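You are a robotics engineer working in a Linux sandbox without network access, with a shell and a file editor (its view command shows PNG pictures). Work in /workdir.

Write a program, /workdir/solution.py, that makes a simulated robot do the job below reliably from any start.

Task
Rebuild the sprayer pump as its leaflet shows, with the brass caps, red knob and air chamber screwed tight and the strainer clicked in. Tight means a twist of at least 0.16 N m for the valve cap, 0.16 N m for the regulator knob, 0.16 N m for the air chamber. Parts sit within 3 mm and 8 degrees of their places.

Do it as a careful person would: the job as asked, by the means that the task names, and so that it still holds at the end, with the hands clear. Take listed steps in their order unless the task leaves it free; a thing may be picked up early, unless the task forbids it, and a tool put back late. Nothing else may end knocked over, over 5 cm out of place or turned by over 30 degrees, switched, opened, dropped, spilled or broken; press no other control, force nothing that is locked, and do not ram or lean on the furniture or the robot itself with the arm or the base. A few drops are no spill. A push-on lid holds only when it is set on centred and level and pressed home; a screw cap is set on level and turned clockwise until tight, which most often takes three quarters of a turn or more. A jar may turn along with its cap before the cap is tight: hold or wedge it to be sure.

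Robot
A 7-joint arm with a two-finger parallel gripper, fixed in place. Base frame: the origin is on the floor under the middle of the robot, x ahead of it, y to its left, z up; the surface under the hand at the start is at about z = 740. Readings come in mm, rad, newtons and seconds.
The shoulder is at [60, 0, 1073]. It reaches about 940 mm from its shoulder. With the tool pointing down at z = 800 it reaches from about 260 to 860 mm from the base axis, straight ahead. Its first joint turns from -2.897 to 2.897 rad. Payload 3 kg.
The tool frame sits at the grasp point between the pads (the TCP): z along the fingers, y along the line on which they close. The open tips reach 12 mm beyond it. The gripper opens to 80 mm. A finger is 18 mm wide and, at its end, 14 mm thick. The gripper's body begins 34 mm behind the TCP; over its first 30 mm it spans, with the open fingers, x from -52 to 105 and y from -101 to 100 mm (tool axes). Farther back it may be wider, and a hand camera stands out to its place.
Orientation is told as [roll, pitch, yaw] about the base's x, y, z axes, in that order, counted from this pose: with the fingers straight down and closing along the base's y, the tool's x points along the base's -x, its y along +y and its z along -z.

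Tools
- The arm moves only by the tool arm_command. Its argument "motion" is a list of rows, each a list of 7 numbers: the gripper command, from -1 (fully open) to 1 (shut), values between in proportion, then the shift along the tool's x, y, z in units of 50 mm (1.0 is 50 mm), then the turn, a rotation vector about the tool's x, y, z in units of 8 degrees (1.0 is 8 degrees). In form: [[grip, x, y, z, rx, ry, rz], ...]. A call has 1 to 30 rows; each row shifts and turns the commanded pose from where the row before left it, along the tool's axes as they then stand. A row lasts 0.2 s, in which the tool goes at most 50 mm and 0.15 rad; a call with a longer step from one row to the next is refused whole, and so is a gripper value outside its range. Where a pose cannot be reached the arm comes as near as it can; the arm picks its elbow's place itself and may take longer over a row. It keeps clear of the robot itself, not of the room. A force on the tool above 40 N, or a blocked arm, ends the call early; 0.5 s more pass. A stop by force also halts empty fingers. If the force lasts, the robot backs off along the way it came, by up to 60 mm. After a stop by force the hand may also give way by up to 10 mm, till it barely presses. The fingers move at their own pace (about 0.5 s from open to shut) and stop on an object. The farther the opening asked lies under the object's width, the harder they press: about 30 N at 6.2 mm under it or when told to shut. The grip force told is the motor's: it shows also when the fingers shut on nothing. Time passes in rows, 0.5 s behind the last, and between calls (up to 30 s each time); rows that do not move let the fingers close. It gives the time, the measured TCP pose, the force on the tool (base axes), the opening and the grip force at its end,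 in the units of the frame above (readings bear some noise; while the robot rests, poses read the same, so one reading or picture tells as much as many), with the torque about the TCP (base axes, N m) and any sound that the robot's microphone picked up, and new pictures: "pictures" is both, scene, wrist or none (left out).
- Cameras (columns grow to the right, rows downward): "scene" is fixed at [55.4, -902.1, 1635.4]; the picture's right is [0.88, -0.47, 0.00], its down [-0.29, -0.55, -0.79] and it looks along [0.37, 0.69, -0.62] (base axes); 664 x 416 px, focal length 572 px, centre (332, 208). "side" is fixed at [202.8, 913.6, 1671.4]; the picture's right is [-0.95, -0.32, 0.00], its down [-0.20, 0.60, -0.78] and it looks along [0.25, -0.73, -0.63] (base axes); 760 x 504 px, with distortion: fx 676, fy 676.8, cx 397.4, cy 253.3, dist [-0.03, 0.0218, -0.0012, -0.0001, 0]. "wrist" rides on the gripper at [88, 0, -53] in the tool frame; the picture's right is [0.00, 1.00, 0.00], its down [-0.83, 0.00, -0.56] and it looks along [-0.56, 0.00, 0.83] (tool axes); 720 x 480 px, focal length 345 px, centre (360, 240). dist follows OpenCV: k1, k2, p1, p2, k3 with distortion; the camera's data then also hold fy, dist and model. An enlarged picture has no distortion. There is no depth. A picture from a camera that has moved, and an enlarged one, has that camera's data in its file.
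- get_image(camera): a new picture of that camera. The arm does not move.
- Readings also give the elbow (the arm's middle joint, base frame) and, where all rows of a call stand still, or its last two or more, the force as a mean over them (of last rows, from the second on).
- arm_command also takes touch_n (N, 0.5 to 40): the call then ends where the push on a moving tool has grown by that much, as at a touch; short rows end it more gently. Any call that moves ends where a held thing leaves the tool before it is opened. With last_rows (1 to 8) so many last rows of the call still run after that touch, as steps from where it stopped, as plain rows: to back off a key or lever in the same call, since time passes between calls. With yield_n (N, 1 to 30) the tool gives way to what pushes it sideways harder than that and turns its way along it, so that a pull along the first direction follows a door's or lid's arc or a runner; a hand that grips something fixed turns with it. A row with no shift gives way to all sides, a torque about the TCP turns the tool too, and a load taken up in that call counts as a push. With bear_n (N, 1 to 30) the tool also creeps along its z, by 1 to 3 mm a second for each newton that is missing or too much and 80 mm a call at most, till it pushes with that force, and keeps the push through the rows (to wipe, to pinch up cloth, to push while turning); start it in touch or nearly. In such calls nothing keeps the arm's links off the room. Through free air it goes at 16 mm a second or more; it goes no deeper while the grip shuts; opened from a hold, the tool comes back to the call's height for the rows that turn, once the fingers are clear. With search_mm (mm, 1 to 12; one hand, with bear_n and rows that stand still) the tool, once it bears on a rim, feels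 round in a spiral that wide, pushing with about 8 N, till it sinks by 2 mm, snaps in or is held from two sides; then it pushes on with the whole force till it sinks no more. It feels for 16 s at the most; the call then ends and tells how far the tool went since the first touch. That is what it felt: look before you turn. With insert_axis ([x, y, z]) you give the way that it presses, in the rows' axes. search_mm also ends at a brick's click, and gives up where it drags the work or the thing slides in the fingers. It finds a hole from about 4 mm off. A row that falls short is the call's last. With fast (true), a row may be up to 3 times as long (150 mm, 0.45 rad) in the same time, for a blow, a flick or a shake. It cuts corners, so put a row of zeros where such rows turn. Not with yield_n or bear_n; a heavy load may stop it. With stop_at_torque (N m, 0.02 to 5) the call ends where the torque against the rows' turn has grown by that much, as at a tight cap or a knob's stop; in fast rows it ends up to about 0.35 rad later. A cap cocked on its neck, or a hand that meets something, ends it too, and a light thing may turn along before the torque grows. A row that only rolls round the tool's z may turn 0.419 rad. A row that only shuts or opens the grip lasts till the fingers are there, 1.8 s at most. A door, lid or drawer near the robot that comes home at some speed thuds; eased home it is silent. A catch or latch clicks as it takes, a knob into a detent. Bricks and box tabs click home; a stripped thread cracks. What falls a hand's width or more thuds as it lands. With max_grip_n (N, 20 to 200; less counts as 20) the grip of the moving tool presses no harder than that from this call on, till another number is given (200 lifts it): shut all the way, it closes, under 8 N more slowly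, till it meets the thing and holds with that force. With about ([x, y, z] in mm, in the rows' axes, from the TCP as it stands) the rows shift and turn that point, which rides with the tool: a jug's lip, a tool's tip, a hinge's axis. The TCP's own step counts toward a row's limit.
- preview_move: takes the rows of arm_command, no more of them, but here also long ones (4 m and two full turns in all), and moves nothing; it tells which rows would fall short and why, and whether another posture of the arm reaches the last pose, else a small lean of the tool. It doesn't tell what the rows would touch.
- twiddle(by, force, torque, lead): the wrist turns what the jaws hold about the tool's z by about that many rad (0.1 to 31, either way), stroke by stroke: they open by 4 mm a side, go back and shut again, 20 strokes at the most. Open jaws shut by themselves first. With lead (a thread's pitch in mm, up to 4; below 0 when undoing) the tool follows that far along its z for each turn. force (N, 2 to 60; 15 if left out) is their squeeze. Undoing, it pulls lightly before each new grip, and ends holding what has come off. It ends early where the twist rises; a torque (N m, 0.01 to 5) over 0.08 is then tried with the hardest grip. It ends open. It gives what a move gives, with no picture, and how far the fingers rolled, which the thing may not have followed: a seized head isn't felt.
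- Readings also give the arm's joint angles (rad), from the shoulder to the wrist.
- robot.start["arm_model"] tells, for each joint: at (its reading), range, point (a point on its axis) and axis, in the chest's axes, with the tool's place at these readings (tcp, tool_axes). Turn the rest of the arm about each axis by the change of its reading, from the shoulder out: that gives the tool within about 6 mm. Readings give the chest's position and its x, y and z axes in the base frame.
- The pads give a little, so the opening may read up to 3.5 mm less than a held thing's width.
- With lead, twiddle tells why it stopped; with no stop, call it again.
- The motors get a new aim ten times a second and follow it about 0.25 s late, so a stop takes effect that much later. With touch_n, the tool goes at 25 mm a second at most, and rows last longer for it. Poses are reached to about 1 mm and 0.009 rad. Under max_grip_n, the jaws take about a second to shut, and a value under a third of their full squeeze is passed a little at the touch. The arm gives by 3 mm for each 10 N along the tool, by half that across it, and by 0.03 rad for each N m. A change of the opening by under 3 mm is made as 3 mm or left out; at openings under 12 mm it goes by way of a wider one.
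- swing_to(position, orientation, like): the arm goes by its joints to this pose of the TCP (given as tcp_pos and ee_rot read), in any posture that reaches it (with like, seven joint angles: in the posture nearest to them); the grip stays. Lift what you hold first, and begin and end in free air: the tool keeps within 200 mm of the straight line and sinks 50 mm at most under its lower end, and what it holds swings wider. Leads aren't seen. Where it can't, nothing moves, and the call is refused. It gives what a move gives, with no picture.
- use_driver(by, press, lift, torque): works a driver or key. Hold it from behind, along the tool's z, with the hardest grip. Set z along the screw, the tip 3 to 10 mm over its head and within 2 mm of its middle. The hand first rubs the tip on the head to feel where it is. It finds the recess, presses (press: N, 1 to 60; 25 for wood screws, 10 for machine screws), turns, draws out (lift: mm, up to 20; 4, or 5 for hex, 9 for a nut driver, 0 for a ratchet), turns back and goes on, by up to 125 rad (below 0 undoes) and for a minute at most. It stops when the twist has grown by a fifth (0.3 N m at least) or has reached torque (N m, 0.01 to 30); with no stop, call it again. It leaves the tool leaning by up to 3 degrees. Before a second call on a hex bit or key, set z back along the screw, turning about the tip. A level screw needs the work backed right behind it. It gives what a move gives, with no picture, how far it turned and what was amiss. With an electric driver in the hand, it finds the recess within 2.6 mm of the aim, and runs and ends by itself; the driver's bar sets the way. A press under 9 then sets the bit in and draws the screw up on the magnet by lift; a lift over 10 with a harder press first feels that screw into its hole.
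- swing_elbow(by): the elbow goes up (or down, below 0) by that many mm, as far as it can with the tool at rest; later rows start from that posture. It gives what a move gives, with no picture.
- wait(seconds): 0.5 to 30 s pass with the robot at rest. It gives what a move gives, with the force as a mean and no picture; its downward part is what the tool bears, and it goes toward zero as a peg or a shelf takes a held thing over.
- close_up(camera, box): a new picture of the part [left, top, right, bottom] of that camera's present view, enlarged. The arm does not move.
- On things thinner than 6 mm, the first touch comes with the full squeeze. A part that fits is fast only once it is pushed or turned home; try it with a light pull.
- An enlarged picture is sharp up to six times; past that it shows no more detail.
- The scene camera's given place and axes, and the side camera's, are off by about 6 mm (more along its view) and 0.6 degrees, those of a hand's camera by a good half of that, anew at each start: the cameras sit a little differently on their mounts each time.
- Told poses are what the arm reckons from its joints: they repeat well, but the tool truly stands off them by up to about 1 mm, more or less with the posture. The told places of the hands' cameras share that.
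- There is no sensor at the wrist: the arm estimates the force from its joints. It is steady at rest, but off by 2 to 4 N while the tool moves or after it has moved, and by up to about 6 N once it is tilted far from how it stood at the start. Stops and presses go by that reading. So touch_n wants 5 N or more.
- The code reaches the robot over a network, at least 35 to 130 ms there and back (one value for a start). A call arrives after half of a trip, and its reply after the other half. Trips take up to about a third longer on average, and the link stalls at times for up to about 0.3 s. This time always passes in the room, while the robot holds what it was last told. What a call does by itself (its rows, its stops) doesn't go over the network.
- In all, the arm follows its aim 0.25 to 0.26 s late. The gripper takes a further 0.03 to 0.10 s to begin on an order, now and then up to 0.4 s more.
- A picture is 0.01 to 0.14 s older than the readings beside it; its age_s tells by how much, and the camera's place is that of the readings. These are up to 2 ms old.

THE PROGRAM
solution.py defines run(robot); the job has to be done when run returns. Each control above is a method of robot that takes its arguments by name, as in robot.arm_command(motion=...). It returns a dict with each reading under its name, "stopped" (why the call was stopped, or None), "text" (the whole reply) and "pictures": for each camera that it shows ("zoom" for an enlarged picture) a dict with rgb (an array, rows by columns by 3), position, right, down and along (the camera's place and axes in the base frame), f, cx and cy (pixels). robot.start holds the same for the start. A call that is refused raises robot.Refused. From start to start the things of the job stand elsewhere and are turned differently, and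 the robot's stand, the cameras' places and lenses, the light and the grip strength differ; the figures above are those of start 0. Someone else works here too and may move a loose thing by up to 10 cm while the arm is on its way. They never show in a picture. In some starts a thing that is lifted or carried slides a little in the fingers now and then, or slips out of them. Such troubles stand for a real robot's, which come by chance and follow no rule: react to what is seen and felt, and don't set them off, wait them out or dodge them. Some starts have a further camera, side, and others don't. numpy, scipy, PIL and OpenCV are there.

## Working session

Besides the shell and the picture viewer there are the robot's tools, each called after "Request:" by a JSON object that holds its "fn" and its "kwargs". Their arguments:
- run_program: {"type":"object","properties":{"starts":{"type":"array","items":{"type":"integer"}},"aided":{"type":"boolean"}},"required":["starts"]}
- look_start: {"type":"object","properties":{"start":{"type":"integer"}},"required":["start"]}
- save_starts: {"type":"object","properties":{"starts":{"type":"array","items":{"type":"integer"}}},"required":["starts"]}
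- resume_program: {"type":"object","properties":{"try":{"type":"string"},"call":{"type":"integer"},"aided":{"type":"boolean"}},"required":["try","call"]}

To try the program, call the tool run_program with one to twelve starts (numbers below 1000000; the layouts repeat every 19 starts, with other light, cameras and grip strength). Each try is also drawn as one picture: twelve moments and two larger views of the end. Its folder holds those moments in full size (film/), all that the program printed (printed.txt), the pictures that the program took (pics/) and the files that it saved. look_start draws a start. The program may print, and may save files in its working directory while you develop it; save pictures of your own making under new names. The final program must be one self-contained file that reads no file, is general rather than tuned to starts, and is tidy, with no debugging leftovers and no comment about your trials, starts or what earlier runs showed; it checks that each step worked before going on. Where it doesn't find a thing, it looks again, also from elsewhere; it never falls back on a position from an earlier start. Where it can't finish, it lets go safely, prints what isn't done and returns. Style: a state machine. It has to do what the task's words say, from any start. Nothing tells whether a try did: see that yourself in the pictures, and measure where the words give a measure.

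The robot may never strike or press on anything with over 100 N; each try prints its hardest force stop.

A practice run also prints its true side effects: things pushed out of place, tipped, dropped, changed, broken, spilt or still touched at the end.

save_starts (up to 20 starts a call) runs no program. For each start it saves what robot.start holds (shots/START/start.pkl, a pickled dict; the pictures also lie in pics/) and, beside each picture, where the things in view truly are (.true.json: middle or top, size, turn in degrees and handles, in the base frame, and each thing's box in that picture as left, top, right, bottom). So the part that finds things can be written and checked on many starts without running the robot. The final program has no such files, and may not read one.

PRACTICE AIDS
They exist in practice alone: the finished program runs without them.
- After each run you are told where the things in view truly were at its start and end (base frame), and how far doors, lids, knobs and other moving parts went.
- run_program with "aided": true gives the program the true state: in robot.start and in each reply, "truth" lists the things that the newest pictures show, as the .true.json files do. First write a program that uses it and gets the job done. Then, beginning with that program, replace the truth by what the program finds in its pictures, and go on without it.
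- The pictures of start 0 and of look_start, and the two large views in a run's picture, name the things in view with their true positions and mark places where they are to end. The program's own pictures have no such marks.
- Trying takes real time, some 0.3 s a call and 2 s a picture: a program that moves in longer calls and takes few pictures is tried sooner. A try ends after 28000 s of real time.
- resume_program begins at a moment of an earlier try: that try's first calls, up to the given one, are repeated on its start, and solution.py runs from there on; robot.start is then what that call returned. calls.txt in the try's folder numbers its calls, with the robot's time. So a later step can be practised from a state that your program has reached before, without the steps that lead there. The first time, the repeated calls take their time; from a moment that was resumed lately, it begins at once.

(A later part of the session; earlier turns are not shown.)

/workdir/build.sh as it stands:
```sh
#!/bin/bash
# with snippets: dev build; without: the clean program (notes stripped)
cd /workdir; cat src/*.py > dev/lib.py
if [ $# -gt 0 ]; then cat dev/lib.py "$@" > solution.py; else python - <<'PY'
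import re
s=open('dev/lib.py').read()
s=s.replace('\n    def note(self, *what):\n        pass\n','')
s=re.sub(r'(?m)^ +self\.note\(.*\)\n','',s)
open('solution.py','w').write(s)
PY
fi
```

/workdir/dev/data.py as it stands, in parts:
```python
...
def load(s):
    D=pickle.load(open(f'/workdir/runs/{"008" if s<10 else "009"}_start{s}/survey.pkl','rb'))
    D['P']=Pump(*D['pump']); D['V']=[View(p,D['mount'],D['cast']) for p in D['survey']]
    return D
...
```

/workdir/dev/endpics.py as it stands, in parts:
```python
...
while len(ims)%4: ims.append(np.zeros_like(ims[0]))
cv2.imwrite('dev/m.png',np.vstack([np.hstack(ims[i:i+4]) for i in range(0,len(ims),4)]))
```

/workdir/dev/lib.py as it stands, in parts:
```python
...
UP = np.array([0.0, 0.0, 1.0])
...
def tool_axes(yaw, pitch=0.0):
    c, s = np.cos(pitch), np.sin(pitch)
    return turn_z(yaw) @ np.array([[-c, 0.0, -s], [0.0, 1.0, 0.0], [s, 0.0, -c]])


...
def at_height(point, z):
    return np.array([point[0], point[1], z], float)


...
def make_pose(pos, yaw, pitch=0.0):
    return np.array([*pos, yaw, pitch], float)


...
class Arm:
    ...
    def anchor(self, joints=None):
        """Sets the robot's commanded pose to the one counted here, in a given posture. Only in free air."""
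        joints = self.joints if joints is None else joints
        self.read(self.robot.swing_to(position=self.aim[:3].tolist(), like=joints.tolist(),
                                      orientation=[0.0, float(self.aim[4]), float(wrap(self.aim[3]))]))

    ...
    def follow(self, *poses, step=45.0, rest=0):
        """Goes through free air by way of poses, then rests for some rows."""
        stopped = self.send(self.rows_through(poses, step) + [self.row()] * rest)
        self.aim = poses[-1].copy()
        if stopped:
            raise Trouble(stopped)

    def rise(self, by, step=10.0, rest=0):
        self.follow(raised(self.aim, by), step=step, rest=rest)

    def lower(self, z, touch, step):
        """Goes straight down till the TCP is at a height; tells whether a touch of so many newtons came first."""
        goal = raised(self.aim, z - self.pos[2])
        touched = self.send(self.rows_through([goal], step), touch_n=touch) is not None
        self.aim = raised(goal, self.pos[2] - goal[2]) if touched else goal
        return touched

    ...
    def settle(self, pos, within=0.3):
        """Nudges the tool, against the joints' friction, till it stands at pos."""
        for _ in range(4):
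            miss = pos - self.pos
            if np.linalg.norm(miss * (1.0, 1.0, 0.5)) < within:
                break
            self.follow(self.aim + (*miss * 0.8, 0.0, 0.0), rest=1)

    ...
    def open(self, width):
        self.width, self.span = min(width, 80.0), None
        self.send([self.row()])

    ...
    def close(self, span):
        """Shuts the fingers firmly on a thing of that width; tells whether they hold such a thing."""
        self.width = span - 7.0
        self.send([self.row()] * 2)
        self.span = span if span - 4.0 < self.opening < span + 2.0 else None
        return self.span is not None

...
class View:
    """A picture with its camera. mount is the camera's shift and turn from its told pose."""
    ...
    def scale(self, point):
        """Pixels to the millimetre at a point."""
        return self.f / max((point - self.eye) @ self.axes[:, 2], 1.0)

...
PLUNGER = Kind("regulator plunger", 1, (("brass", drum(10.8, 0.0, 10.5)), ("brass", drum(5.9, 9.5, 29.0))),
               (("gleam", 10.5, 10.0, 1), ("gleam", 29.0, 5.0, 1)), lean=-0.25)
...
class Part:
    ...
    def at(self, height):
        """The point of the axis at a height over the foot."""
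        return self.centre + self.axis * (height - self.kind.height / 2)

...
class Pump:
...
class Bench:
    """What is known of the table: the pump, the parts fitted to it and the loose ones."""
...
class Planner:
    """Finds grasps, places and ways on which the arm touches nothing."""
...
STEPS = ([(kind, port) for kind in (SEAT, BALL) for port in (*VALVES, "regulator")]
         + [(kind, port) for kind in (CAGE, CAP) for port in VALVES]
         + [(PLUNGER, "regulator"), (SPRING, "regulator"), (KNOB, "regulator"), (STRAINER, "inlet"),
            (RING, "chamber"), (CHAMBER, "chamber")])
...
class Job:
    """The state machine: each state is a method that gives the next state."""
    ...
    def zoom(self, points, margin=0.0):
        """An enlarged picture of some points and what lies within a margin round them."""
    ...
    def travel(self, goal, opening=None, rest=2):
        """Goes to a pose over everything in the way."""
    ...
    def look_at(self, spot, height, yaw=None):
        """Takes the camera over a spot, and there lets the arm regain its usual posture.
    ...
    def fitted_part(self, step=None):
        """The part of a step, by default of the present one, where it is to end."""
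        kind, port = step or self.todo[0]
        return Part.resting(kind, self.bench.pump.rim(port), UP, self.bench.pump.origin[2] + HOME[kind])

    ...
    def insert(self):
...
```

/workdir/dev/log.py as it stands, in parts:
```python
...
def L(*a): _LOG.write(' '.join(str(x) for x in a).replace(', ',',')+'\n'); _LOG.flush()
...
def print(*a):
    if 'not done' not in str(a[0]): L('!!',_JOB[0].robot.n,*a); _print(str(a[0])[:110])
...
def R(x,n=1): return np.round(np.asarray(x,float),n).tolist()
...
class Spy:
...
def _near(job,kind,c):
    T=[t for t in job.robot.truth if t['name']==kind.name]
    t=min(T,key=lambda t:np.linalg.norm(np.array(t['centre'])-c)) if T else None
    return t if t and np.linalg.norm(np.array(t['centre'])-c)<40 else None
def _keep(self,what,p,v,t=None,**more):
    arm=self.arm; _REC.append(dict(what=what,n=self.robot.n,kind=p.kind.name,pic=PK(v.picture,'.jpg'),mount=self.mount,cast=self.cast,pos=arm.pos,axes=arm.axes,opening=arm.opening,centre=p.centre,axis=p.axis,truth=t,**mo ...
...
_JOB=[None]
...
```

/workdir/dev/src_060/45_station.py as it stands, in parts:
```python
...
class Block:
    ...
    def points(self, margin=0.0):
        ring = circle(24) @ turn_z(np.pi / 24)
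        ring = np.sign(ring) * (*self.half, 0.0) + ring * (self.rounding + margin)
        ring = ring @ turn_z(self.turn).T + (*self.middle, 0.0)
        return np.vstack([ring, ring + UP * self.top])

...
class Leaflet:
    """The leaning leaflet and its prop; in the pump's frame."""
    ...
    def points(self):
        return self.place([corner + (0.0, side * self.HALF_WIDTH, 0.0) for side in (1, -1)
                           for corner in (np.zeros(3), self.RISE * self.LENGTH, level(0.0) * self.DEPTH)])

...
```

```bash
cd /workdir && sed -n '/^def likeness/,$p' src/45_station.py; sed -n 1,75p src/50_bench.py; grep -n "def \|^class " src/60_plan.py; sed -n '/def stance/,/^    def /p;/def at_port/,/^    def /p;/def look_pose/,/^    def /p' src/60_plan.py
```

```text
def likeness(view):
    """For each colour how much each pixel looks like it, from -1 to 1, judged against the wood near it."""
    red, blue, light = view.tints()
    warmth, yellowness = red - blue, -blue - 1.15 * red
    size = 25.0 * view.scale(view.on_plane(np.array([view.width, view.height]) / 2, TABLE_Z))
    wood = (abs(yellowness) < 0.08) & (abs(warmth - 0.47) < 0.13)
    if wood.mean() > 0.03:
        wood_warmth, light = local_mean(warmth, wood, size), light - local_mean(light, wood, size)
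    else:
        wood_warmth, light = 0.5, light - np.median(light)
    every = np.minimum.reduce
    like = {"steel": every([ramp(warmth, wood_warmth - 0.02, wood_warmth - 0.17), ramp(warmth, -0.2, -0.05),
                            ramp(yellowness, 0.3, 0.15)]),
            "blue": every([ramp(blue, -0.1, 0.16), ramp(red, 0.3, 0.0)]),
            "green": every([ramp(red, -0.02, -0.35), ramp(blue, 0.05, -0.15)]),
            "red": every([ramp(red, 0.36, 0.7), ramp(blue, -0.9, -0.5)]),
            "brass": every([ramp(yellowness, 0.12, 0.36), ramp(yellowness, 1.3, 1.0), ramp(red, -0.2, -0.08)]),
            "yellow": every([ramp(yellowness, 0.4, 0.9), ramp(red, -0.2, -0.08)])}
    like["red"] = np.maximum(like["red"], every([ramp(red + blue, 0.08, 0.24), ramp(red, 0.08, 0.2),
                                                 ramp(light, 0.0, 0.3)]))   # a glare turns it pink
    like["white"] = every([like["steel"], ramp(light, 0.1, 0.5)])
    like["dark"] = every([like["steel"], ramp(light, 0.5, 0.1)])
    like["black"] = every([like["steel"], ramp(light, 0.0, -0.3)])
    like["hollow"] = np.minimum(ramp(light, 0.8, 0.4), 0.8)
    like["mesh"] = np.maximum(like["steel"], like["green"])
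    like["gleam"] = np.maximum.reduce([like["brass"], every([ramp(light, 0.4, 0.7), ramp(red, 0.3, 0.15)]),
                                       ramp(view.rgb[..., 1], 215.0, 245.0)])
    return like


class Sight:
    """A view, what its pixels look like, and where other things leave that undecided (likeness 0)."""

    def __init__(self, view, opening):
        self.view, self.like = view, likeness(view)
        self.hidden = np.zeros((view.height, view.width), bool)
        self.vague = {colour: self.hidden.copy() for colour in COLOURS}
        axes = view.told @ CAMERA_AXES.T
        tcp = view.picture["position"] - axes @ CAMERA_AT
        for shell in finger_shells(opening):
            self.hidden |= self.covered(tcp + shell @ axes.T, 0.7 if shell[:, 2].max() > 0 else 3.0)

    def covered(self, points, margin=0.0):
        """The pixels that a convex thing covers, with a margin in mm."""
        depths = (points - self.view.eye) @ self.view.axes[:, 2] - 5.0
        front, back = points[depths > 0], points[depths <= 0]
        if not len(front):
            return np.zeros_like(self.hidden)
        shares = depths[depths > 0][:, None] / (depths[depths > 0][:, None] - depths[depths <= 0])
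        cuts = front[:, None] + shares[..., None] * (back - front[:, None])
        mask = paint(np.zeros(self.hidden.shape, np.uint8), self.view.project(np.vstack([front, *cuts])))
        size = 2 * int(round(min(margin * self.view.scale(points.mean(axis=0)), 20.0))) + 1
        return cv2.dilate(mask, np.ones((size, size), np.uint8)) > 0

    def ignore(self, points, colours=COLOURS, margin=1.5):
        mask = self.covered(points, margin)
        for colour in colours:
            self.vague[colour] |= mask

    def evidence(self, colour):
        return np.where(self.hidden | (self.vague[colour] & (self.like[colour] > -0.5)), 0.0, self.like[colour])

    def decides(self, pixels, colour):
        columns, rows = np.round(np.clip(pixels, 0, (self.view.width - 1, self.view.height - 1))).astype(int).T
        return self.view.shows(pixels) & ~self.hidden[rows, columns] & ~self.vague[colour][rows, columns]

    def face_of(self, part):
        """Pixels spread over a part's picture, for each of its pieces with its colour."""
        inner = [(colour, [(h, r * share) for h, r in profile[1:-1] for share in (0.75, 0.9)])
                 for colour, profile in part.kind.pieces]
        return [(colour, self.view.project(part.coloured(profile, 12))) for colour, profile in inner]

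    def shown_share(self, part):
        return float(np.mean(np.concatenate([self.decides(pixels, colour) for colour, pixels in self.face_of(part)])))

    def colour_share(self, part):
        """The share of a part's picture that has the part's colour."""
        return float(np.mean(np.concatenate([sample(self.like["gleam" if colour == "brass" else colour], pixels) > -0.3
                                             for colour, pixels in self.face_of(part)])))


def resting_axes(kind, upset):
    """The ways in which a kind can rest, each with a weight for how likely that is; upset if one has had a fall."""
    if kind in (BALL, RING):
        return [(UP, 1.0)]
    turns = np.arange(12 if kind in (SEAT, SPRING, CAGE, CAP, KNOB) else 24) * np.pi / 12
    weight = 1.0 if kind in (STRAINER, CHAMBER) else 0.85 if upset else 0.65
    lying = [(level(turn) * np.cos(kind.lean) + UP * np.sin(kind.lean), weight) for turn in turns]
    return [(UP, 1.0)] + lying + [(-UP, 0.8)] * (upset and kind is CAGE)


def explain_blob(sight, evidence, box, bench):
    """The parts that best account for the colours in a box of a view, best first."""
    view, (left, top, width, height) = sight.view, box
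    middle = np.array([left + width / 2, top + height / 2])
    shrink = min(1.0, 1.2 / view.scale(view.on_plane(middle, TABLE_Z)))
    density = (shrink * view.scale(view.on_plane(middle, TABLE_Z))) ** 2
    size = (np.array([width, height]) * shrink + 70 * np.sqrt(density)).astype(int)
    offset = size / 2 - middle * shrink
    warp = np.column_stack([np.eye(2) * shrink, offset])
    inside = np.zeros(size[::-1], bool)
    low = (np.array([left, top]) * shrink + offset).astype(int)
    high = (size / 2 + np.array([width, height]) * shrink / 2).astype(int)
    inside[low[1] - 2:high[1] + 3, low[0] - 2:high[0] + 3] = True
    maps = {colour: cv2.warpAffine(image, warp, tuple(map(int, size))) for colour, image in evidence.items()}
    maps = {colour: np.where(inside, image, np.minimum(image, 0.0)) for colour, image in maps.items()}

    guesses = []
    for kind in bench.unfitted():
        main = max(kind.pieces, key=lambda piece: max(r for _, r in piece[1]))[0]
        shown = maps[main] if main != "brass" else maps["gleam"]
        if np.sum(shown > 0) / density < 0.5 * (kind.core * kind.radius) ** 2:
            continue
        for axis, weight in resting_axes(kind, kind in bench.upset):
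            part = Part.resting(kind, view.on_plane(middle, TABLE_Z + kind.radius), axis, TABLE_Z)
            layers = [(colour, view.project(points) * shrink) for colour, points in part.layers(view.eye)]
            every = np.vstack([pixels for _, pixels in layers])
            corner = every.min(axis=0)
            labels = np.zeros((every.max(axis=0) - corner + 2).astype(int)[::-1], np.uint8)
            if np.any(np.array(labels.shape[::-1]) >= size):
                continue
            for colour, pixels in layers:
                paint(labels, pixels - corner, 99 if colour == "any" else COLOURS.index(colour) + 1)
            masks = {COLOURS[label - 1]: (labels == label).astype(np.float32)
                     for label in np.unique(labels) if 0 < label < 99}
            weight *= 1.2 if "dark" in masks else 1.0
            guesses.append((part, weight, masks, labels > 0, view.project(part.centre) * shrink - corner))

    found = []
    while guesses and len(found) < 6:
        leaders, alive = {}, []
        for guess in guesses:
            part, weight, masks, cover, anchor = guess
            scores = sum(cv2.matchTemplate(maps[colour], mask, cv2.TM_CCORR) for colour, mask in masks.items())
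            _, score, _, place = cv2.minMaxLoc(scores)
            match = score / sum(mask.sum() for mask in masks.values())
            if match > 0.3:
                alive.append(guess)
                entry = (weight * match ** 1.5 * cover.sum(), match, place, guess)
                group = part.kind, round(part.axis[2])
                leaders[group] = max(leaders.get(group, entry), entry, key=lambda e: e[0])
        guesses, finalists = alive, []
        for score, match, place, (part, _, _, cover, anchor) in sorted(leaders.values(), key=lambda e: -e[0])[:3]:
            pixel, rise = (place + anchor - offset) / shrink, part.centre[2] - TABLE_Z
            part = replace(part, centre=view.on_plane(pixel, bench.floor_at(view, pixel, rise) + rise))
            part, agree = fit_resting(part, [sight])
            finalists.append((score * (0.3 + agree), replace(part, match=float(np.sqrt(match * agree))), place, cover))
        if not finalists:
            break
        _, part, (x, y), cover = max(finalists, key=lambda entry: entry[0])
        found.append(part)
        taken = np.zeros(inside.shape, np.uint8)
        taken[y:y + cover.shape[0], x:x + cover.shape[1]] = cover
        rim = cv2.dilate(taken, np.ones((3, 3), np.uint8)) > 0
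        maps = {colour: np.where(rim, np.where(taken, -0.4, 0.0), image).astype(np.float32)
                for colour, image in maps.items()}
    return found


def find_parts(sight, bench):
    """All loose parts that a sight shows."""
    evidence = {colour: sight.evidence(colour).astype(np.float32) for colour in COLOURS}
    coloured = (np.max([evidence[colour] for colour in COLOURS if colour != "hollow"], axis=0) > 0.2).astype(np.uint8)
    coloured = cv2.morphologyEx(coloured, cv2.MORPH_CLOSE, np.ones((3, 3)))
    count, _, stats, middles = cv2.connectedComponentsWithStats(coloured)
    found, view = [], sight.view
    for box, middle in zip(stats[1:count], middles[1:count]):
        scale = view.scale(view.on_plane(middle, TABLE_Z))
        if scale > 0.5 and box[4] / scale ** 2 > 60.0 and max(box[2:4]) / scale < 250.0:
            found += explain_blob(sight, evidence, box[:4], bench)
    return found


def fit_outline(part, sights, shifts, turns=(), reaches=(3.0, 1.5, 1.0), spread=4.0):
    """Moves a part along shifts and about turns till its outline lies on the edges in the sights.

    Gives the moved part and the share of the outline to be seen that agrees with it.
    """
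    total = np.zeros(len(shifts) + len(turns))
    agree = 0.0
    for reach in reaches:
        slopes, misses, looked = [], [], 0
        for sight in sights:
            view = sight.view
            scale = view.scale(part.centre)
            for points, normals, colour in part.outline(view):
                pixels = view.project(points)
                image = sight.like["gleam" if colour == "brass" else colour]
                seen, strength = probe(-image, pixels, normals, max(reach * scale, 1.5), max(0.25 * scale, 0.7))
                clear = sight.decides(pixels + normals * 0.5 * scale, colour)
                good = clear & (strength > 0.08)
                looked += clear.sum()
                moves = [*shifts, *(np.cross(turn, points - part.centre) / 20.0 for turn in turns)]
                slopes.append(np.column_stack([np.sum((view.project(points + 0.1 * move) - pixels) * normals, axis=1)
                                               for move in moves])[good] / (0.1 * scale))
                misses.append(np.sum((seen - pixels) * normals, axis=1)[good] / scale)
        slopes, misses = np.vstack(slopes), np.concatenate(misses)
        slopes = np.column_stack([slopes, np.ones(len(slopes))])    # blur makes an outline swell or shrink
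        prior = np.diag([1.0 / spread ** 2] * len(total) + [max(0.5, 0.5 * scale ** 2)])
        step = np.zeros(len(total) + 1)
        for _ in range(8):
            weights = 1.0 / (1.0 + ((misses - slopes @ step) / (0.3 * reach)) ** 2)
            step = np.linalg.solve((slopes.T * weights) @ slopes + prior,
                                   (slopes.T * weights) @ misses - prior @ np.r_[total, 0.0])
        total += step[:-1]
        agree = np.sum(abs(misses - slopes @ step) < max(0.5, 1.5 / scale)) / max(looked, 20)
        turn = Rotation.from_rotvec(step[len(shifts):-1] @ np.reshape(turns, (-1, 3)) / 20.0)
        part = replace(part, centre=part.centre + step[:len(shifts)] @ shifts, axis=turn.apply(part.axis))
    return part, float(agree)


def fit_resting(part, sights):
    return fit_outline(part, sights, np.eye(3)[:2], [UP] if part.lying else [])


CLOSE_TRUST = 1.1       # only a look from close by earns a part more trust than this


class Terrain:
    """The heights of all that stands on the table, widened by a margin."""
    CORNER, SIZE = np.array([-600.0, -800.0]), (1600, 1100)

    def __init__(self, pump, blocks, margin, floor=1.2):
        self.pump = pump
        self.heights = np.full(self.SIZE, floor, np.float32)
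        for block in sorted(blocks, key=lambda b: b.top):
            paint(self.heights, block.points(margin)[:24, :2] - self.CORNER, float(max(block.top + margin, floor)))

    def depths(self, points):
        """How far under its surface each point lies."""
        local = self.pump.local(points)
        columns, rows = np.round(np.clip(local[:, :2] - self.CORNER, 0, np.subtract(self.SIZE[::-1], 1))).astype(int).T
        return self.heights[rows, columns] - local[:, 2]

    def shortfall(self, points):
        """By how much points must be raised to be clear; 0 or less if they are."""
        return float(self.depths(points).max())

    def hides(self, points, eye):
        """For each point, whether it stands between that and an eye."""
        ways = (eye - points) / (eye[2] - points[:, 2:])
        return np.any([self.depths(points + ways * rise) > 0 for rise in np.arange(4.0, 90.0, 5.0)], axis=0)


@dataclass
class Bench:
    """What is known of the table: the pump, the parts fitted to it and the loose ones."""
    pump: Pump
    leaflet: Leaflet = field(default_factory=Leaflet)
    loose: list = field(default_factory=list)
    fitted: list = field(default_factory=list)
    refuted: list = field(default_factory=list)     # parts that a close look did not find where they seemed to be
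    upset: set = field(default_factory=set)         # kinds of which a part has been out of the hand's control

    def blocks_of(self, part):
        blocks, axis = [], part.axis @ turn_z(self.pump.heading)
        for _, profile in part.kind.pieces:
            low, high, radius = profile[0][0], profile[-1][0], max(r for _, r in profile)
            middle = self.pump.local(part.at((low + high) / 2))
            top = self.pump.local(part.rings(profile, 16))[:, 2].max()
            run = np.hypot(*axis[:2]) * (high - low) / 2
            rounding = radius * abs(axis[2])
            blocks.append(Block(middle[:2], (run, radius - rounding), rounding, top, turn=np.arctan2(axis[1], axis[0])))
        return blocks

    def blocks(self, without=()):
        parts = [block for part in self.loose + self.fitted if part not in without for block in self.blocks_of(part)]
        return FIXTURES + OTHER_JOBS + self.leaflet.blocks() + parts

    def terrain(self, margin, without=()):
        return Terrain(self.pump, self.blocks(without), margin)

    def airway(self):
        """The terrain for travel, which also keeps over loose parts that are not where they were seen."""
        return Terrain(self.pump, self.blocks(), margin=12.0, floor=49.0)

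    def sight(self, view, opening):
        """A view in which all but the loose parts is accounted for."""
        sight = Sight(view, opening)
        for block in FIXTURES:
            if block.colours:
                sight.ignore(self.pump.place(block.points()), block.colours)
        for part in self.fitted:
            sight.ignore(part.points())
        for points in [self.leaflet.points()] + [block.points() for block in OTHER_JOBS[:2]]:
            sight.hidden |= sight.covered(self.pump.place(points), 1.5)
        spots = self.pump.local(view.on_plane(view.grid(), self.pump.origin[2]))[..., :2]
        sight.hidden |= np.any((spots < TABLE_AREA[0]) | (spots > TABLE_AREA[1]), axis=-1)
24:def hand_points(opening):
32:def placed(points, pose):
36:def lowest_tip(pitch):
41:def in_hand(part, pos, axes):
46:def in_room(held, pos, axes):
50:def yaws_round(point, step=np.radians(10.0)):
56:def yaw_at(point, yaw):
62:class Purpose(Enum):
70:def hand_depth(pitch):
75:def resting_height(held, pitch):
80:def turned_pitches(held, purpose, room):
95:class Grasp:
103:class Planner:
106:    def __init__(self, kinematics, bench):
110:    def terrains(self, blocks):
113:    def reaches(self, pose, terrain):
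118:    def best(self, grasps, terrains, accept=lambda grasp: True):
137:    def grasp(self, part, near_yaw=None, shift_only=False, without=()):
141:        def comfort(yaw):
153:    def blockers(self, part):
168:    def from_above(self, part, purpose, comfort):
175:    def slanted(self, part, purpose, comfort):
202:    def endwise(self, part, comfort):
209:    def at_port(self, part):
215:    def fishing(self, cloud, holds, tried):
228:        def can_shut(grasp):
234:    def dragging(self, part, goal):
241:    def turning(self, part, comfort):
250:    def put_down(self, held, purpose, now):
277:    def leads_on(self, part):
283:    def come_to_rest(self, part, purpose):
288:    def stance(self, held, foot, opening, near_yaw):
299:    def look_pose(self, spot, yaw, opening, height, off):
311:    def can_look_from(self, pose, opening):
319:    def route(self, start, goal, opening, held=None):
325:        def eased(pose):
329:        def upright(pose):
344:    def skim(self, waypoints, points, terrain):
    def at_port(self, part):
        """The best grasp on a part that stands on its port, with the fingers wide enough for one that leans."""
        grasps = self.from_above(part, Purpose.SHIFT, lambda yaw: -0.4 * abs(yaw - bearing(part.centre)))
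        grasps += [replace(grasp, merit=grasp.merit + 8.0, opening=grasp.opening + 14.0) for grasp in grasps]
        return self.best(grasps, self.terrains(self.bench.blocks()))

    def fishing(self, cloud, holds, tried):
    def stance(self, held, foot, opening, near_yaw):
        """The best upright pose that brings a held part's foot to a place on the pump, with room to let it go."""
        blocks = [block for block in self.bench.blocks() if apart(block.middle, self.bench.pump.local(foot)) > 5.0]
        stances = [Grasp(Purpose.FIT, make_pose(foot - tool_axes(yaw) @ held.at(0.0), yaw), opening,
                         -0.4 * abs(yaw - near_yaw) - 0.3 * abs(yaw - bearing(foot)), opening - 5.0)
                   for yaw in yaws_round(foot)]
        stance = self.best(stances, self.terrains(blocks))
        if stance is None:
            raise Trouble("there is no room for the hand at the port")
        return stance.pose

    def look_pose(self, spot, yaw, opening, height, off):
    def look_pose(self, spot, yaw, opening, height, off):
        """A pose from which the hand camera looks down on a spot, from as near as it can to a level offset."""
        back = -level(bearing(spot))
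        stances = [(yaw, 0.3), (yaw, 0.6), (bearing(spot), 0.3), (bearing(spot) + np.pi, 0.6), (bearing(spot), 0.0)]
        for aside, rise, (yaw, pitch) in product((0.0, 45.0, 90.0, 140.0), (0.0, 50.0, 100.0), stances):
            eye = spot + off + back * aside + UP * (height + rise)
            pose = camera_pose(eye, yaw, pitch)
            x, y, z = (spot - eye) @ tool_axes(yaw, pitch) @ CAMERA_AXES
            if abs(x) < 0.6 * z and -0.42 * z < y < 0.05 * z and self.can_look_from(pose, opening):
                return pose
        raise Trouble("there is no place to look from")

    def can_look_from(self, pose, opening):
```

```bash
cd /workdir && cat dev/res2.py | head -30; head -20 dev/res.py; ls runs/061_start122 shots | head -40; sed -n '/^6[34][0-9] /p;/^69[0-9] /p' runs/061_start122/trace.txt | cut -c1-120; python - <<'E'
import pickle,numpy as np
r=pickle.load(open('runs/061_start122/rec.pkl','rb'))
print(r['pump'],r['leaflet'],r['rec'][-1]['mount'],r['rec'][-1]['cast'])
print([ (x['what'],x['truth']) for x in r['rec'] if 'spring' in x['kind']][-1])
E
```

```text
# resume snippet: repeats the last stroke on the knob with a trace
def run(robot):
    spy=Spy(robot)
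    arm=Arm(spy)
    try:
        st=arm.twiddle(by=float(max(STROKE[1] - arm.joints[6], 0.3)), force=20.0, torque=TWIST, lead=LEAD)
        home=arm.aim.copy()
        for i in range(20):
            p=arm.pos.copy(); n=spy.n
            arm.width=0.0; arm.send([arm.row()]*3)
            ok=arm.let_go(46.0)
            L(f'yaw {arm.aim[3]:.3f} clean {ok} calls {spy.n-n} off {apart(p,arm.pos):.1f} F{R(arm.force,0)}')
            if apart(p,arm.pos)>2: break
            arm.aim=home+(0,0,0,(0,0,-0.004,-0.008,0.003)[i%5],0); arm.anchor()
        L('tight',arm.feel_twist(LEAST_TWIST),arm.let_go(46.0)); arm.rise(40.0)
    except Exception as e: _print(e, arm.reply['text'][:900])
# resume snippet: rebuilds robot.start, finds the pump, then CHECKs the port where a seat is wedged
def run(robot):
    import glob
    rep=robot.wait(seconds=0.5)
    st=pickle.load(open('/workdir/shots/0/start.pkl','rb'))
    robot.arm_command(motion=[[-0.5,0,0,-0.5,0,0,0]]*6)
    rep=robot.arm_command(motion=[[-1,0,0,0,0,0,0]]*2,pictures='both')
    spy=Spy(robot); spy.start={**st,**robot.start,**rep}
    job=_JOB[0]=Job(spy); job.setbacks=3
    def choose():
        if getattr(job,'once',0): return State.LEAVE
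        job.once=1
        job.hover((-10.0,0.0,290.0),0.0,0.3); job.picture()
        T=[t for t in spy.truth if t['name']=='valve seat' and t['centre'][2]>772]
        L('wedged',T)
        port=min(PORTS,key=lambda p:apart(job.bench.pump.rim(p),T[0]['centre']))
        job.todo=[(SEAT,port)]; job.part=job.fitted_part(); return State.CHECK
    job.choose=choose; job.survey=lambda: State.CHOOSE
    try: job.run()
    except Exception: L(traceback.format_exc()); _print(traceback.format_exc()[-400:])
runs/061_start122:
calls.txt
film
film.png
log.txt
pics
printed.txt
rec.pkl
search.pkl
solution.py
trace.txt

shots:
0
1
10
11
12
13
14
15
16
17
18
2
3
4
5
6
7
8
9
630 1088.4 arm_command [] [504.0,214.5,766.1] [-0.002,0.002,0.53] o23.8 g0.0 F[1.4,0.3,0.0] T[0.03,0.22,0.19] j[0.24,0.4
631 1089.5 arm_command [] [504.1,214.4,766.2] [-0.002,0.002,0.53] o10.9 g26.8 F[1.5,0.0,-0.1] T[0.03,0.2,0.22] j[0.24,0.
632 1090.5 arm_command [] [503.8,214.5,777.2] [0.0,0.002,0.53] o10.9 g26.5 F[0.7,-0.9,-0.5] T[-0.03,-0.04,-0.01] j[0.23,
633 1091.6 arm_command [] [503.5,214.4,815.5] [0.0,0.002,0.53] o10.9 g26.1 F[0.9,-1.2,2.3] T[0.08,0.15,0.06] j[0.2,0.34,
634 1094.8 arm_command [] [696.8,12.3,834.6] [-0.001,-0.006,0.445] o10.9 g25.8 F[0.5,1.1,1.6] T[-0.19,0.06,0.14] j[-0.12
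636 1096.2 arm_command ['touch_n'] [697.3,12.3,823.0] [-0.001,-0.006,0.445] o10.9 g26.2 F[1.0,0.3,1.1] T[-0.17,0.07,0.15
637 1097.2 arm_command [] [697.2,12.3,823.1] [-0.001,-0.006,0.445] o10.9 g26.1 F[0.9,0.5,1.0] T[-0.17,0.05,0.14] j[-0.11
638 1098.2 arm_command [] [697.2,12.4,823.1] [-0.001,-0.006,0.445] o10.9 g26.4 F[0.9,0.6,1.0] T[-0.22,0.05,0.13] j[-0.11
639 1101.0 arm_command ['touch_n'] [697.7,12.7,809.6] [-0.003,-0.006,0.445] o10.9 g26.5 F[-0.1,1.6,6.9] T[-0.25,-0.1,0.1
640 1101.9 arm_command [] [697.7,12.7,809.6] [-0.003,-0.006,0.445] o10.9 g26.0 F[-0.1,1.5,7.6] T[-0.24,-0.08,0.1] j[-0.1
641 1102.7 arm_command [] [696.8,12.2,809.8] [-0.001,-0.006,0.445] o10.9 g26.3 F[1.0,2.0,3.8] T[-0.12,-0.09,0.12] j[-0.1
642 1104.0 arm_command [] [696.9,12.3,809.8] [-0.004,0.003,0.445] o17.9 g0.1 F[0.8,2.1,3.2] T[-0.26,-0.05,0.18] j[-0.11,
643 1105.1 arm_command [] [696.5,12.2,832.1] [-0.004,0.003,0.445] o17.9 g0.0 F[2.9,1.9,1.2] T[-0.13,0.09,0.14] j[-0.11,0
644 1106.7 arm_command [] [696.7,12.1,832.2] [-0.004,0.003,0.445] o0.0 g29.4 F[2.8,1.9,1.5] T[-0.15,0.1,0.12] j[-0.11,0.
645 1109.1 arm_command ['touch_n'] [697.4,11.8,824.7] [-0.004,0.003,0.445] o0.0 g28.7 F[1.2,0.5,2.4] T[-0.2,-0.01,-0.01]
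646 1110.0 arm_command [] [697.4,12.9,824.8] [-0.004,0.002,0.445] o0.0 g28.6 F[1.9,0.9,5.5] T[-0.15,0.0,0.04] j[-0.11,0.
647 1111.0 arm_command [] [696.3,12.2,838.0] [-0.004,0.003,0.447] o0.0 g28.7 F[1.8,3.6,0.8] T[-0.51,0.2,-0.01] j[-0.11,0
648 1111.8 swing_to ['position','like','orientation'] [696.4,12.2,837.9] [-0.003,0.003,0.445] o0.0 g29.0 F[1.8,3.8,1.0] 
649 1113.0 arm_command [] [697.2,12.8,884.4] [-0.003,0.003,0.445] o0.0 g28.8 F[0.0,1.8,0.1] T[-0.28,0.0,0.04] j[-0.12,0.
690 1174.7 arm_command [] [697.4,12.7,834.2] [-0.002,0.002,-0.075] o19.9 g30.6 F[1.3,-3.1,1.3] T[0.04,0.04,0.14] j[0.27,
691 1175.7 arm_command [] [696.5,12.2,833.2] [-0.002,0.002,-0.075] o19.9 g31.2 F[1.3,-2.7,1.8] T[0.06,0.17,0.09] j[0.27,
692 1176.7 arm_command [] [697.4,12.7,833.4] [-0.002,0.002,-0.075] o19.9 g30.5 F[1.3,-2.3,2.2] T[0.09,0.08,-0.01] j[0.27
693 1180.2 arm_command ['touch_n'] [697.8,12.6,812.8] [-0.002,0.002,-0.075] o19.9 g30.0 F[0.3,-0.7,5.2] T[0.19,0.04,0.25
694 1181.2 arm_command [] [697.6,12.6,812.7] [-0.002,0.002,-0.075] o19.9 g30.4 F[0.6,-0.7,5.2] T[0.15,0.03,0.24] j[0.26,
695 1182.5 arm_command [] [698.0,12.8,811.5] [-0.002,0.002,-0.075] o26.9 g0.0 F[0.6,-0.5,3.1] T[0.12,0.1,0.18] j[0.26,0.
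696 1183.7 arm_command [] [697.6,12.8,835.0] [-0.002,0.002,-0.074] o26.9 g0.1 F[0.2,0.1,0.4] T[-0.2,0.16,-0.06] j[0.26,0
697 1185.0 arm_command [] [697.0,12.2,834.6] [-0.002,0.002,-0.075] o0.0 g29.8 F[0.1,0.0,0.7] T[-0.21,0.14,-0.03] j[0.26,
698 1187.4 arm_command ['touch_n'] [697.5,12.1,827.9] [-0.002,0.002,-0.075] o0.0 g29.6 F[1.5,-0.7,2.5] T[-0.04,-0.12,0.2
699 1188.4 arm_command [] [696.8,12.2,827.8] [-0.002,0.0,-0.075] o0.0 g29.9 F[1.8,-1.7,4.9] T[0.01,-0.18,0.21] j[0.26,0.
(array([663.31887078, -59.6326353 , 739.7248121 ]), np.float64(0.00394001070502246)) (array([163.3,  -0.7,   0. ]), np.float64(0.0)) [-2.28740006e+00 -4.31367341e+00 -2.56785095e+00  2.44145059e-03
 -1.39459279e-04  6.83677483e-04] [-0.02707314  0.04815821]
('over', {'name': 'regulator spring', 'centre': [696.0, 12.0, 837.0], 'size': [21.0, 21.0, 22.0], 'yaw': -175.0, 'tilt': 0, 'foot_top_z': [826.0, 848.0]})
```

```bash
cd /workdir && cat > dev/resjob.py <<'E'
# resume helper: a Job as it stood in run 061 start 122
def resumed(robot,step,run='061_start122'):
    rec=pickle.load(open(f'/workdir/runs/{run}/rec.pkl','rb'))
    st=pickle.load(open('/workdir/shots/0/start.pkl','rb'))
    spy=Spy(robot); spy.start={**st,**robot.start,**robot.wait(seconds=0.5),'pictures':robot.get_image(camera='wrist')['pictures']}
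    job=_JOB[0]=Job(spy); job.mount,job.cast=rec['rec'][-1]['mount'],rec['rec'][-1]['cast']
    job.bench=Bench(Pump(*rec['pump']),Leaflet(*rec['leaflet'])); job.planner=Planner(job.kinematics,job.bench)
    job.calibrated=job.surveyed=True; i=STEPS.index(step)
    job.bench.fitted=[job.fitted_part(s) for s in STEPS[:i]]; job.todo=list(STEPS[i:])
    return job
def truth_of(job,kind,fresh=True):
    if fresh: job.robot.get_image(camera='wrist')
    p=job.fitted_part((kind,'regulator')); t=_near(job,kind,p.centre)
    return t and f"{t['tilt']}({t['centre'][0]-p.centre[0]:.1f},{t['centre'][1]-p.centre[1]:.1f})"
E
cat > dev/res4.py <<'E'
def run(robot):
    job=resumed(robot,(PLUNGER,'regulator')); arm=job.arm; arm.width=4.8
    p=job.part=job.fitted_part(); mid=at_height(p.centre,810.6)
    arm.rise(13.0,step=4.0)
    for i,off in enumerate([0,0,0,1.2,-1.2,1.2,-1.2,2,-2,2,-2,3,-3,3,-3]):
        yaw=(0.44,1.3,0.0)[i%3]; side=tool_axes(yaw)[:,1]
        arm.aim=make_pose(mid+UP*13,yaw); arm.anchor(); arm.settle(mid+UP*13,0.25)
        arm.lower(mid[2],9.0,4.0); arm.follow(arm.aim+(*side*off,0,0),step=1.0,rest=1)
        s=f'off {off} side{R(side[:2])} at{R((arm.pos-mid)@tool_axes(yaw))} F{R(arm.force@tool_axes(yaw),0)} held {truth_of(job,PLUNGER)}'
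        arm.open(17.8+2*abs(off)); arm.rise(22.0)
        job.look_at(p.at(29.0),130.0); v=job.zoom(p.points(),8.0); s+=f' released {truth_of(job,PLUNGER,False)}'; _keep(job,'lean',p,v,_near(job,PLUNGER,p.centre))
        L(s)
        job.travel(make_pose(mid+UP*30,yaw),24.0); arm.lower(809.8,9.0,5.0); arm.settle(at_height(mid,809.8),0.4)
        if not arm.close(11.8): L('no hold'); break
        arm.open(24.0); arm.follow(arm.aim+(0,0,0,1.5,0),rest=1); arm.settle(at_height(mid,809.8),0.4)
        if not arm.close(11.8): L('no hold'); break
        L('   regripped',truth_of(job,PLUNGER))
        arm.rise(13.0,step=4.0)
    pickle.dump(_REC,open('lean.pkl','wb'))
E
sed -n '/^class Leaflet/,/def /p' src/45_station.py; sed -n '/^@dataclass/{n;p}' src/45_station.py; ./build.sh dev/log.py dev/resjob.py dev/res4.py
```

```text
class Leaflet:
    """The leaning leaflet and its prop; in the pump's frame."""
    foot: tuple = (152.0, 0.0, 0.0)     # the middle of its lower edge
    turn: float = 0.0
    SLOPE, LENGTH, HALF_WIDTH, DEPTH = 1.035, 305.0, 215.0, 200.0
    RISE = np.array([np.cos(SLOPE), 0.0, np.sin(SLOPE)])

    def place(self, points):
class Block:
class Leaflet:
```

Request:
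{"fn": "resume_program", "kwargs": {"try": "061_start122", "call": 640, "aided": true}}

```text
start 122: the program crashed; ended at 1157 s after 49 calls; force stops 0; side effects: pump plunger is still touched; picture: runs/063_start122/film.png
truly, at the start (base frame, mm): valve seat middle [575.0, 302.0, 744.0], turned 104.0 degrees; valve ball middle [511.0, -45.0, 748.0], turned 85.0 degrees; valve seat middle [696.0, 333.0, 744.0], turned -82.0 degrees; valve ball middle [539.0, 23.0, 748.0], turned 8.0 degrees; valve seat middle [543.0, 85.0, 744.0], turned 33.0 degrees; valve ball middle [712.0, 227.0, 748.0], turned 95.0 degrees; valve seat middle [505.0, 314.0, 744.0], turned -68.0 degrees; valve ball middle [538.0, 130.0, 748.0], turned 11.0 degrees; valve cage middle [590.0, 181.0, 751.0], turned -85.0 degrees; valve cage middle [401.0, 241.0, 751.0], turned 20.0 degrees; valve cage middle [738.0, 150.0, 751.0], turned 20.0 degrees; regulator plunger middle [505.0, 215.0, 754.0], turned -74.0 degrees; regulator spring middle [874.0, 210.0, 751.0], turned -172.0 degrees; sealing ring middle [680.0, -235.0, 757.0], turned -90.0 degrees; valve cap middle [776.0, 81.0, 751.0], turned 49.0 degrees; valve cap middle [606.0, -289.0, 751.0], turned -112.0 degrees
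truly, at the end (base frame, mm): valve ball middle [699.0, 12.0, 776.0], turned 174.0 degrees; regulator plunger middle [697.0, 12.0, 811.0], turned -121.0 degrees; regulator spring middle [874.0, 210.0, 751.0], turned -172.0 degrees; sealing ring middle [680.0, -235.0, 757.0], turned -90.0 degrees; valve cap middle [630.0, 4.0, 786.0], turned 42.0 degrees; valve cap middle [630.0, -124.0, 786.0], turned -106.0 degrees; valve cap middle [630.0, -60.0, 786.0], turned -144.0 degrees; regulator knob middle [802.0, 318.0, 760.0], turned -138.0 degrees; air chamber middle [724.0, -331.0, 762.0], turned 167.0 degrees; inlet strainer middle [520.0, -262.0, 756.0], turned -81.0 degrees; sprayer pump leaflet middle [924.0, -60.0, 873.0], turned -90.0 degrees
Traceback (most recent call last):
  File "solution.py", line 2450, in run
    arm.aim=make_pose(mid+UP*13,yaw); arm.anchor(); arm.settle(mid+UP*13,0.25)
                                      ~~~~~~~~~~^^
  File "solution.py", line 209, in anchor
    self.read(self.robot.swing_to(position=self.aim[:3].tolist(), like=joints.tolist(),
              ~~~~~~~~~~~~~~~~~~~^^^^^^^^^^^^^^^^^^^^^^^^^^^^^^^^^^^^^^^^^^^^^^^^^^^^^^
  File "solution.py", line 2377, in call
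    rep=getattr(s.r,name)(**k); s.n+=1
Refused: it found no way there; nothing moved
```

```bash
cd /workdir && grep -v '^  #' runs/063*/log.txt | cut -c1-200; sed -i 's/arm.aim=make_pose(mid+UP\*13,yaw); arm.anchor();/arm.follow(make_pose(mid+UP*13,yaw),rest=1);/' dev/res4.py; sed -i 's/def run(robot):/def run(robot):\n    try: trial(robot)\n    except Exception: L(traceback.format_exc()[-300:])\n    pickle.dump(_REC,open("lean.pkl","wb"))\ndef trial(robot):/' dev/res4.py;  ./build.sh dev/log.py dev/resjob.py dev/res4.py
```

```text
off 0 side[-0.4,0.9] at[0.3,0.0,-1.0] F[-2.0,-1.0,-1.0] held 1(-0.0,-0.5) released 5(-0.0,0.5)
   regripped 3(-0.0,0.5)
off 0 side[-1.0,0.3] at[0.1,0.1,0.0] F[-1.0,-1.0,-2.0] held 3(1.0,-0.5) released 5(-0.0,-0.5)
   regripped 4(-0.0,-0.5)
```

Request:
{"fn": "resume_program", "kwargs": {"try": "061_start122", "call": 640, "aided": true}}

```text
start 122: the program ran to its end; ended at 1576 s after 384 calls; force stops 0; side effects: pump plunger is still touched; picture: runs/064_start122/film.png
truly, at the start (base frame, mm): valve seat middle [575.0, 302.0, 744.0], turned 104.0 degrees; valve ball middle [511.0, -45.0, 748.0], turned 85.0 degrees; valve seat middle [696.0, 333.0, 744.0], turned -82.0 degrees; valve ball middle [539.0, 23.0, 748.0], turned 8.0 degrees; valve seat middle [543.0, 85.0, 744.0], turned 33.0 degrees; valve ball middle [712.0, 227.0, 748.0], turned 95.0 degrees; valve seat middle [505.0, 314.0, 744.0], turned -68.0 degrees; valve ball middle [538.0, 130.0, 748.0], turned 11.0 degrees; valve cage middle [590.0, 181.0, 751.0], turned -85.0 degrees; valve cage middle [401.0, 241.0, 751.0], turned 20.0 degrees; valve cage middle [738.0, 150.0, 751.0], turned 20.0 degrees; regulator plunger middle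 [505.0, 215.0, 754.0], turned -74.0 degrees; regulator spring middle [874.0, 210.0, 751.0], turned -172.0 degrees; sealing ring middle [680.0, -235.0, 757.0], turned -90.0 degrees; valve cap middle [776.0, 81.0, 751.0], turned 49.0 degrees; valve cap middle [606.0, -289.0, 751.0], turned -112.0 degrees
truly, at the end (base frame, mm): valve ball middle [698.0, 11.0, 776.0], turned -161.0 degrees; regulator plunger middle [697.0, 13.0, 811.0], turned 103.0 degrees; regulator spring middle [874.0, 210.0, 751.0], turned -172.0 degrees; sealing ring middle [680.0, -235.0, 757.0], turned -90.0 degrees; valve cap middle [630.0, 4.0, 786.0], turned 42.0 degrees; valve cap middle [630.0, -124.0, 786.0], turned -106.0 degrees; valve cap middle [630.0, -60.0, 786.0], turned -144.0 degrees; regulator knob middle [802.0, 318.0, 760.0], turned -138.0 degrees; air chamber middle [724.0, -331.0, 762.0], turned 167.0 degrees; inlet strainer middle [520.0, -262.0, 756.0], turned -81.0 degrees; sprayer pump leaflet middle [924.0, -60.0, 873.0], turned -90.0 degrees
```

```bash
cd /workdir && grep -v '^  #' runs/064*/log.txt | cut -c1-200
```

```text
off 0 side[-0.4,0.9] at[0.1,0.1,-0.3] F[-2.0,1.0,-1.0] held 0(1.0,-0.5) released 5(-0.0,0.5)
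   regripped 2(-0.0,-0.5)
off 0 side[-1.0,0.3] at[0.1,0.2,0.1] F[-1.0,-2.0,-3.0] held 1(1.0,-0.5) released 3(-0.0,-0.5)
   regripped 4(-0.0,-0.5)
off 0 side[0.0,1.0] at[-0.2,0.1,-0.4] F[-3.0,-0.0,-2.0] held 3(1.0,-0.5) released 4(-0.0,-0.5)
   regripped 1(-0.0,-0.5)
off 1.2 side[-0.4,0.9] at[0.1,0.7,0.5] F[0.0,-0.0,-1.0] held 1(-0.0,-0.5) released 2(-0.0,-0.5)
   regripped 2(-0.0,-0.5)
off -1.2 side[-1.0,0.3] at[-0.2,-0.6,0.5] F[1.0,1.0,0.0] held 2(1.0,-0.5) released 6(-0.0,-0.5)
   regripped 3(-0.0,-0.5)
off 1.2 side[0.0,1.0] at[-0.5,0.3,-0.6] F[-2.0,-2.0,-2.0] held 3(1.0,-0.5) released 4(-0.0,-0.5)
   regripped 1(1.0,-0.5)
off -1.2 side[-0.4,0.9] at[-0.3,-0.7,0.4] F[-1.0,-1.0,-2.0] held 1(1.0,-1.5) released 7(-0.0,0.5)
   regripped 4(-0.0,-0.5)
off 2 side[-1.0,0.3] at[-0.2,0.1,0.1] F[-2.0,-7.0,0.0] held 3(1.0,0.5) released 4(-0.0,0.5)
   regripped 3(-0.0,-0.5)
off -2 side[0.0,1.0] at[-0.5,-0.6,-0.6] F[-3.0,3.0,-2.0] held 1(1.0,-0.5) released 7(1.0,0.5)
   regripped 2(1.0,0.5)
off 2 side[-0.4,0.9] at[0.4,0.3,-1.0] F[-4.0,-3.0,-1.0] held 2(1.0,0.5) released 3(1.0,0.5)
   regripped 1(-0.0,-0.5)
off -2 side[-1.0,0.3] at[0.2,-1.2,0.5] F[2.0,3.0,1.0] held 1(2.0,-0.5) released 1(2.0,-0.5)
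   regripped 1(1.0,-0.5)
off 3 side[0.0,1.0] at[-0.3,0.5,-1.5] F[-1.0,-4.0,-4.0] held 1(-0.0,-0.5) released 1(1.0,-0.5)
   regripped 2(1.0,-0.5)
off -3 side[-0.4,0.9] at[-0.3,-0.8,0.1] F[-0.0,8.0,-1.0] held 2(1.0,-0.5) released 2(1.0,-0.5)
   regripped 4(-0.0,-0.5)
off 3 side[-1.0,0.3] at[0.1,0.2,-0.3] F[-2.0,-9.0,0.0] held 3(-0.0,-0.5) released 5(1.0,0.5)
   regripped 2(-0.0,-0.5)
off -3 side[0.0,1.0] at[-0.2,-0.6,-0.5] F[-2.0,7.0,-1.0] held 2(1.0,-1.5) released 4(2.0,-0.5)
   regripped 3(1.0,0.5)
```

```bash
cd /workdir
cat > dev/t50.py <<'E'
import sys,pickle,glob; sys.path.insert(0,'dev')
from lib import *
rec=pickle.load(open('runs/061_start122/rec.pkl','rb')); pump=Pump(*rec['pump'])
R=pickle.load(open(glob.glob(f'runs/{sys.argv[1]}*/lean.pkl')[0],'rb'))
ims=[]
for r in R[:int(sys.argv[2])]:
    pic={**r['pic'],'rgb':cv2.imdecode(r['pic']['rgb'],1)}; v=View(pic,r['mount'],r['cast'])
    im=np.ascontiguousarray(pic['rgb'][...,::-1]); im=cv2.resize(im,(400,int(400*im.shape[0]/im.shape[1])))[:380]
    im=np.pad(im,((0,380-im.shape[0]),(0,0),(0,0)))
    cv2.putText(im,str(r['truth'] and r['truth']['tilt']),(5,25),0,0.8,(255,0,0),2); ims.append(im)
print(v.rgb.shape,v.scale(r['centre']),v.eye-r['centre'])
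cv2.imwrite('dev/m.png',np.vstack([np.hstack(ims[i:i+4]) for i in range(0,len(ims),4)]))
E
python dev/t50.py 064 12
```

```text
(480, 720, 3) 12.928629504339778 [ -2.99530072  -2.31328331 145.98467735]
```

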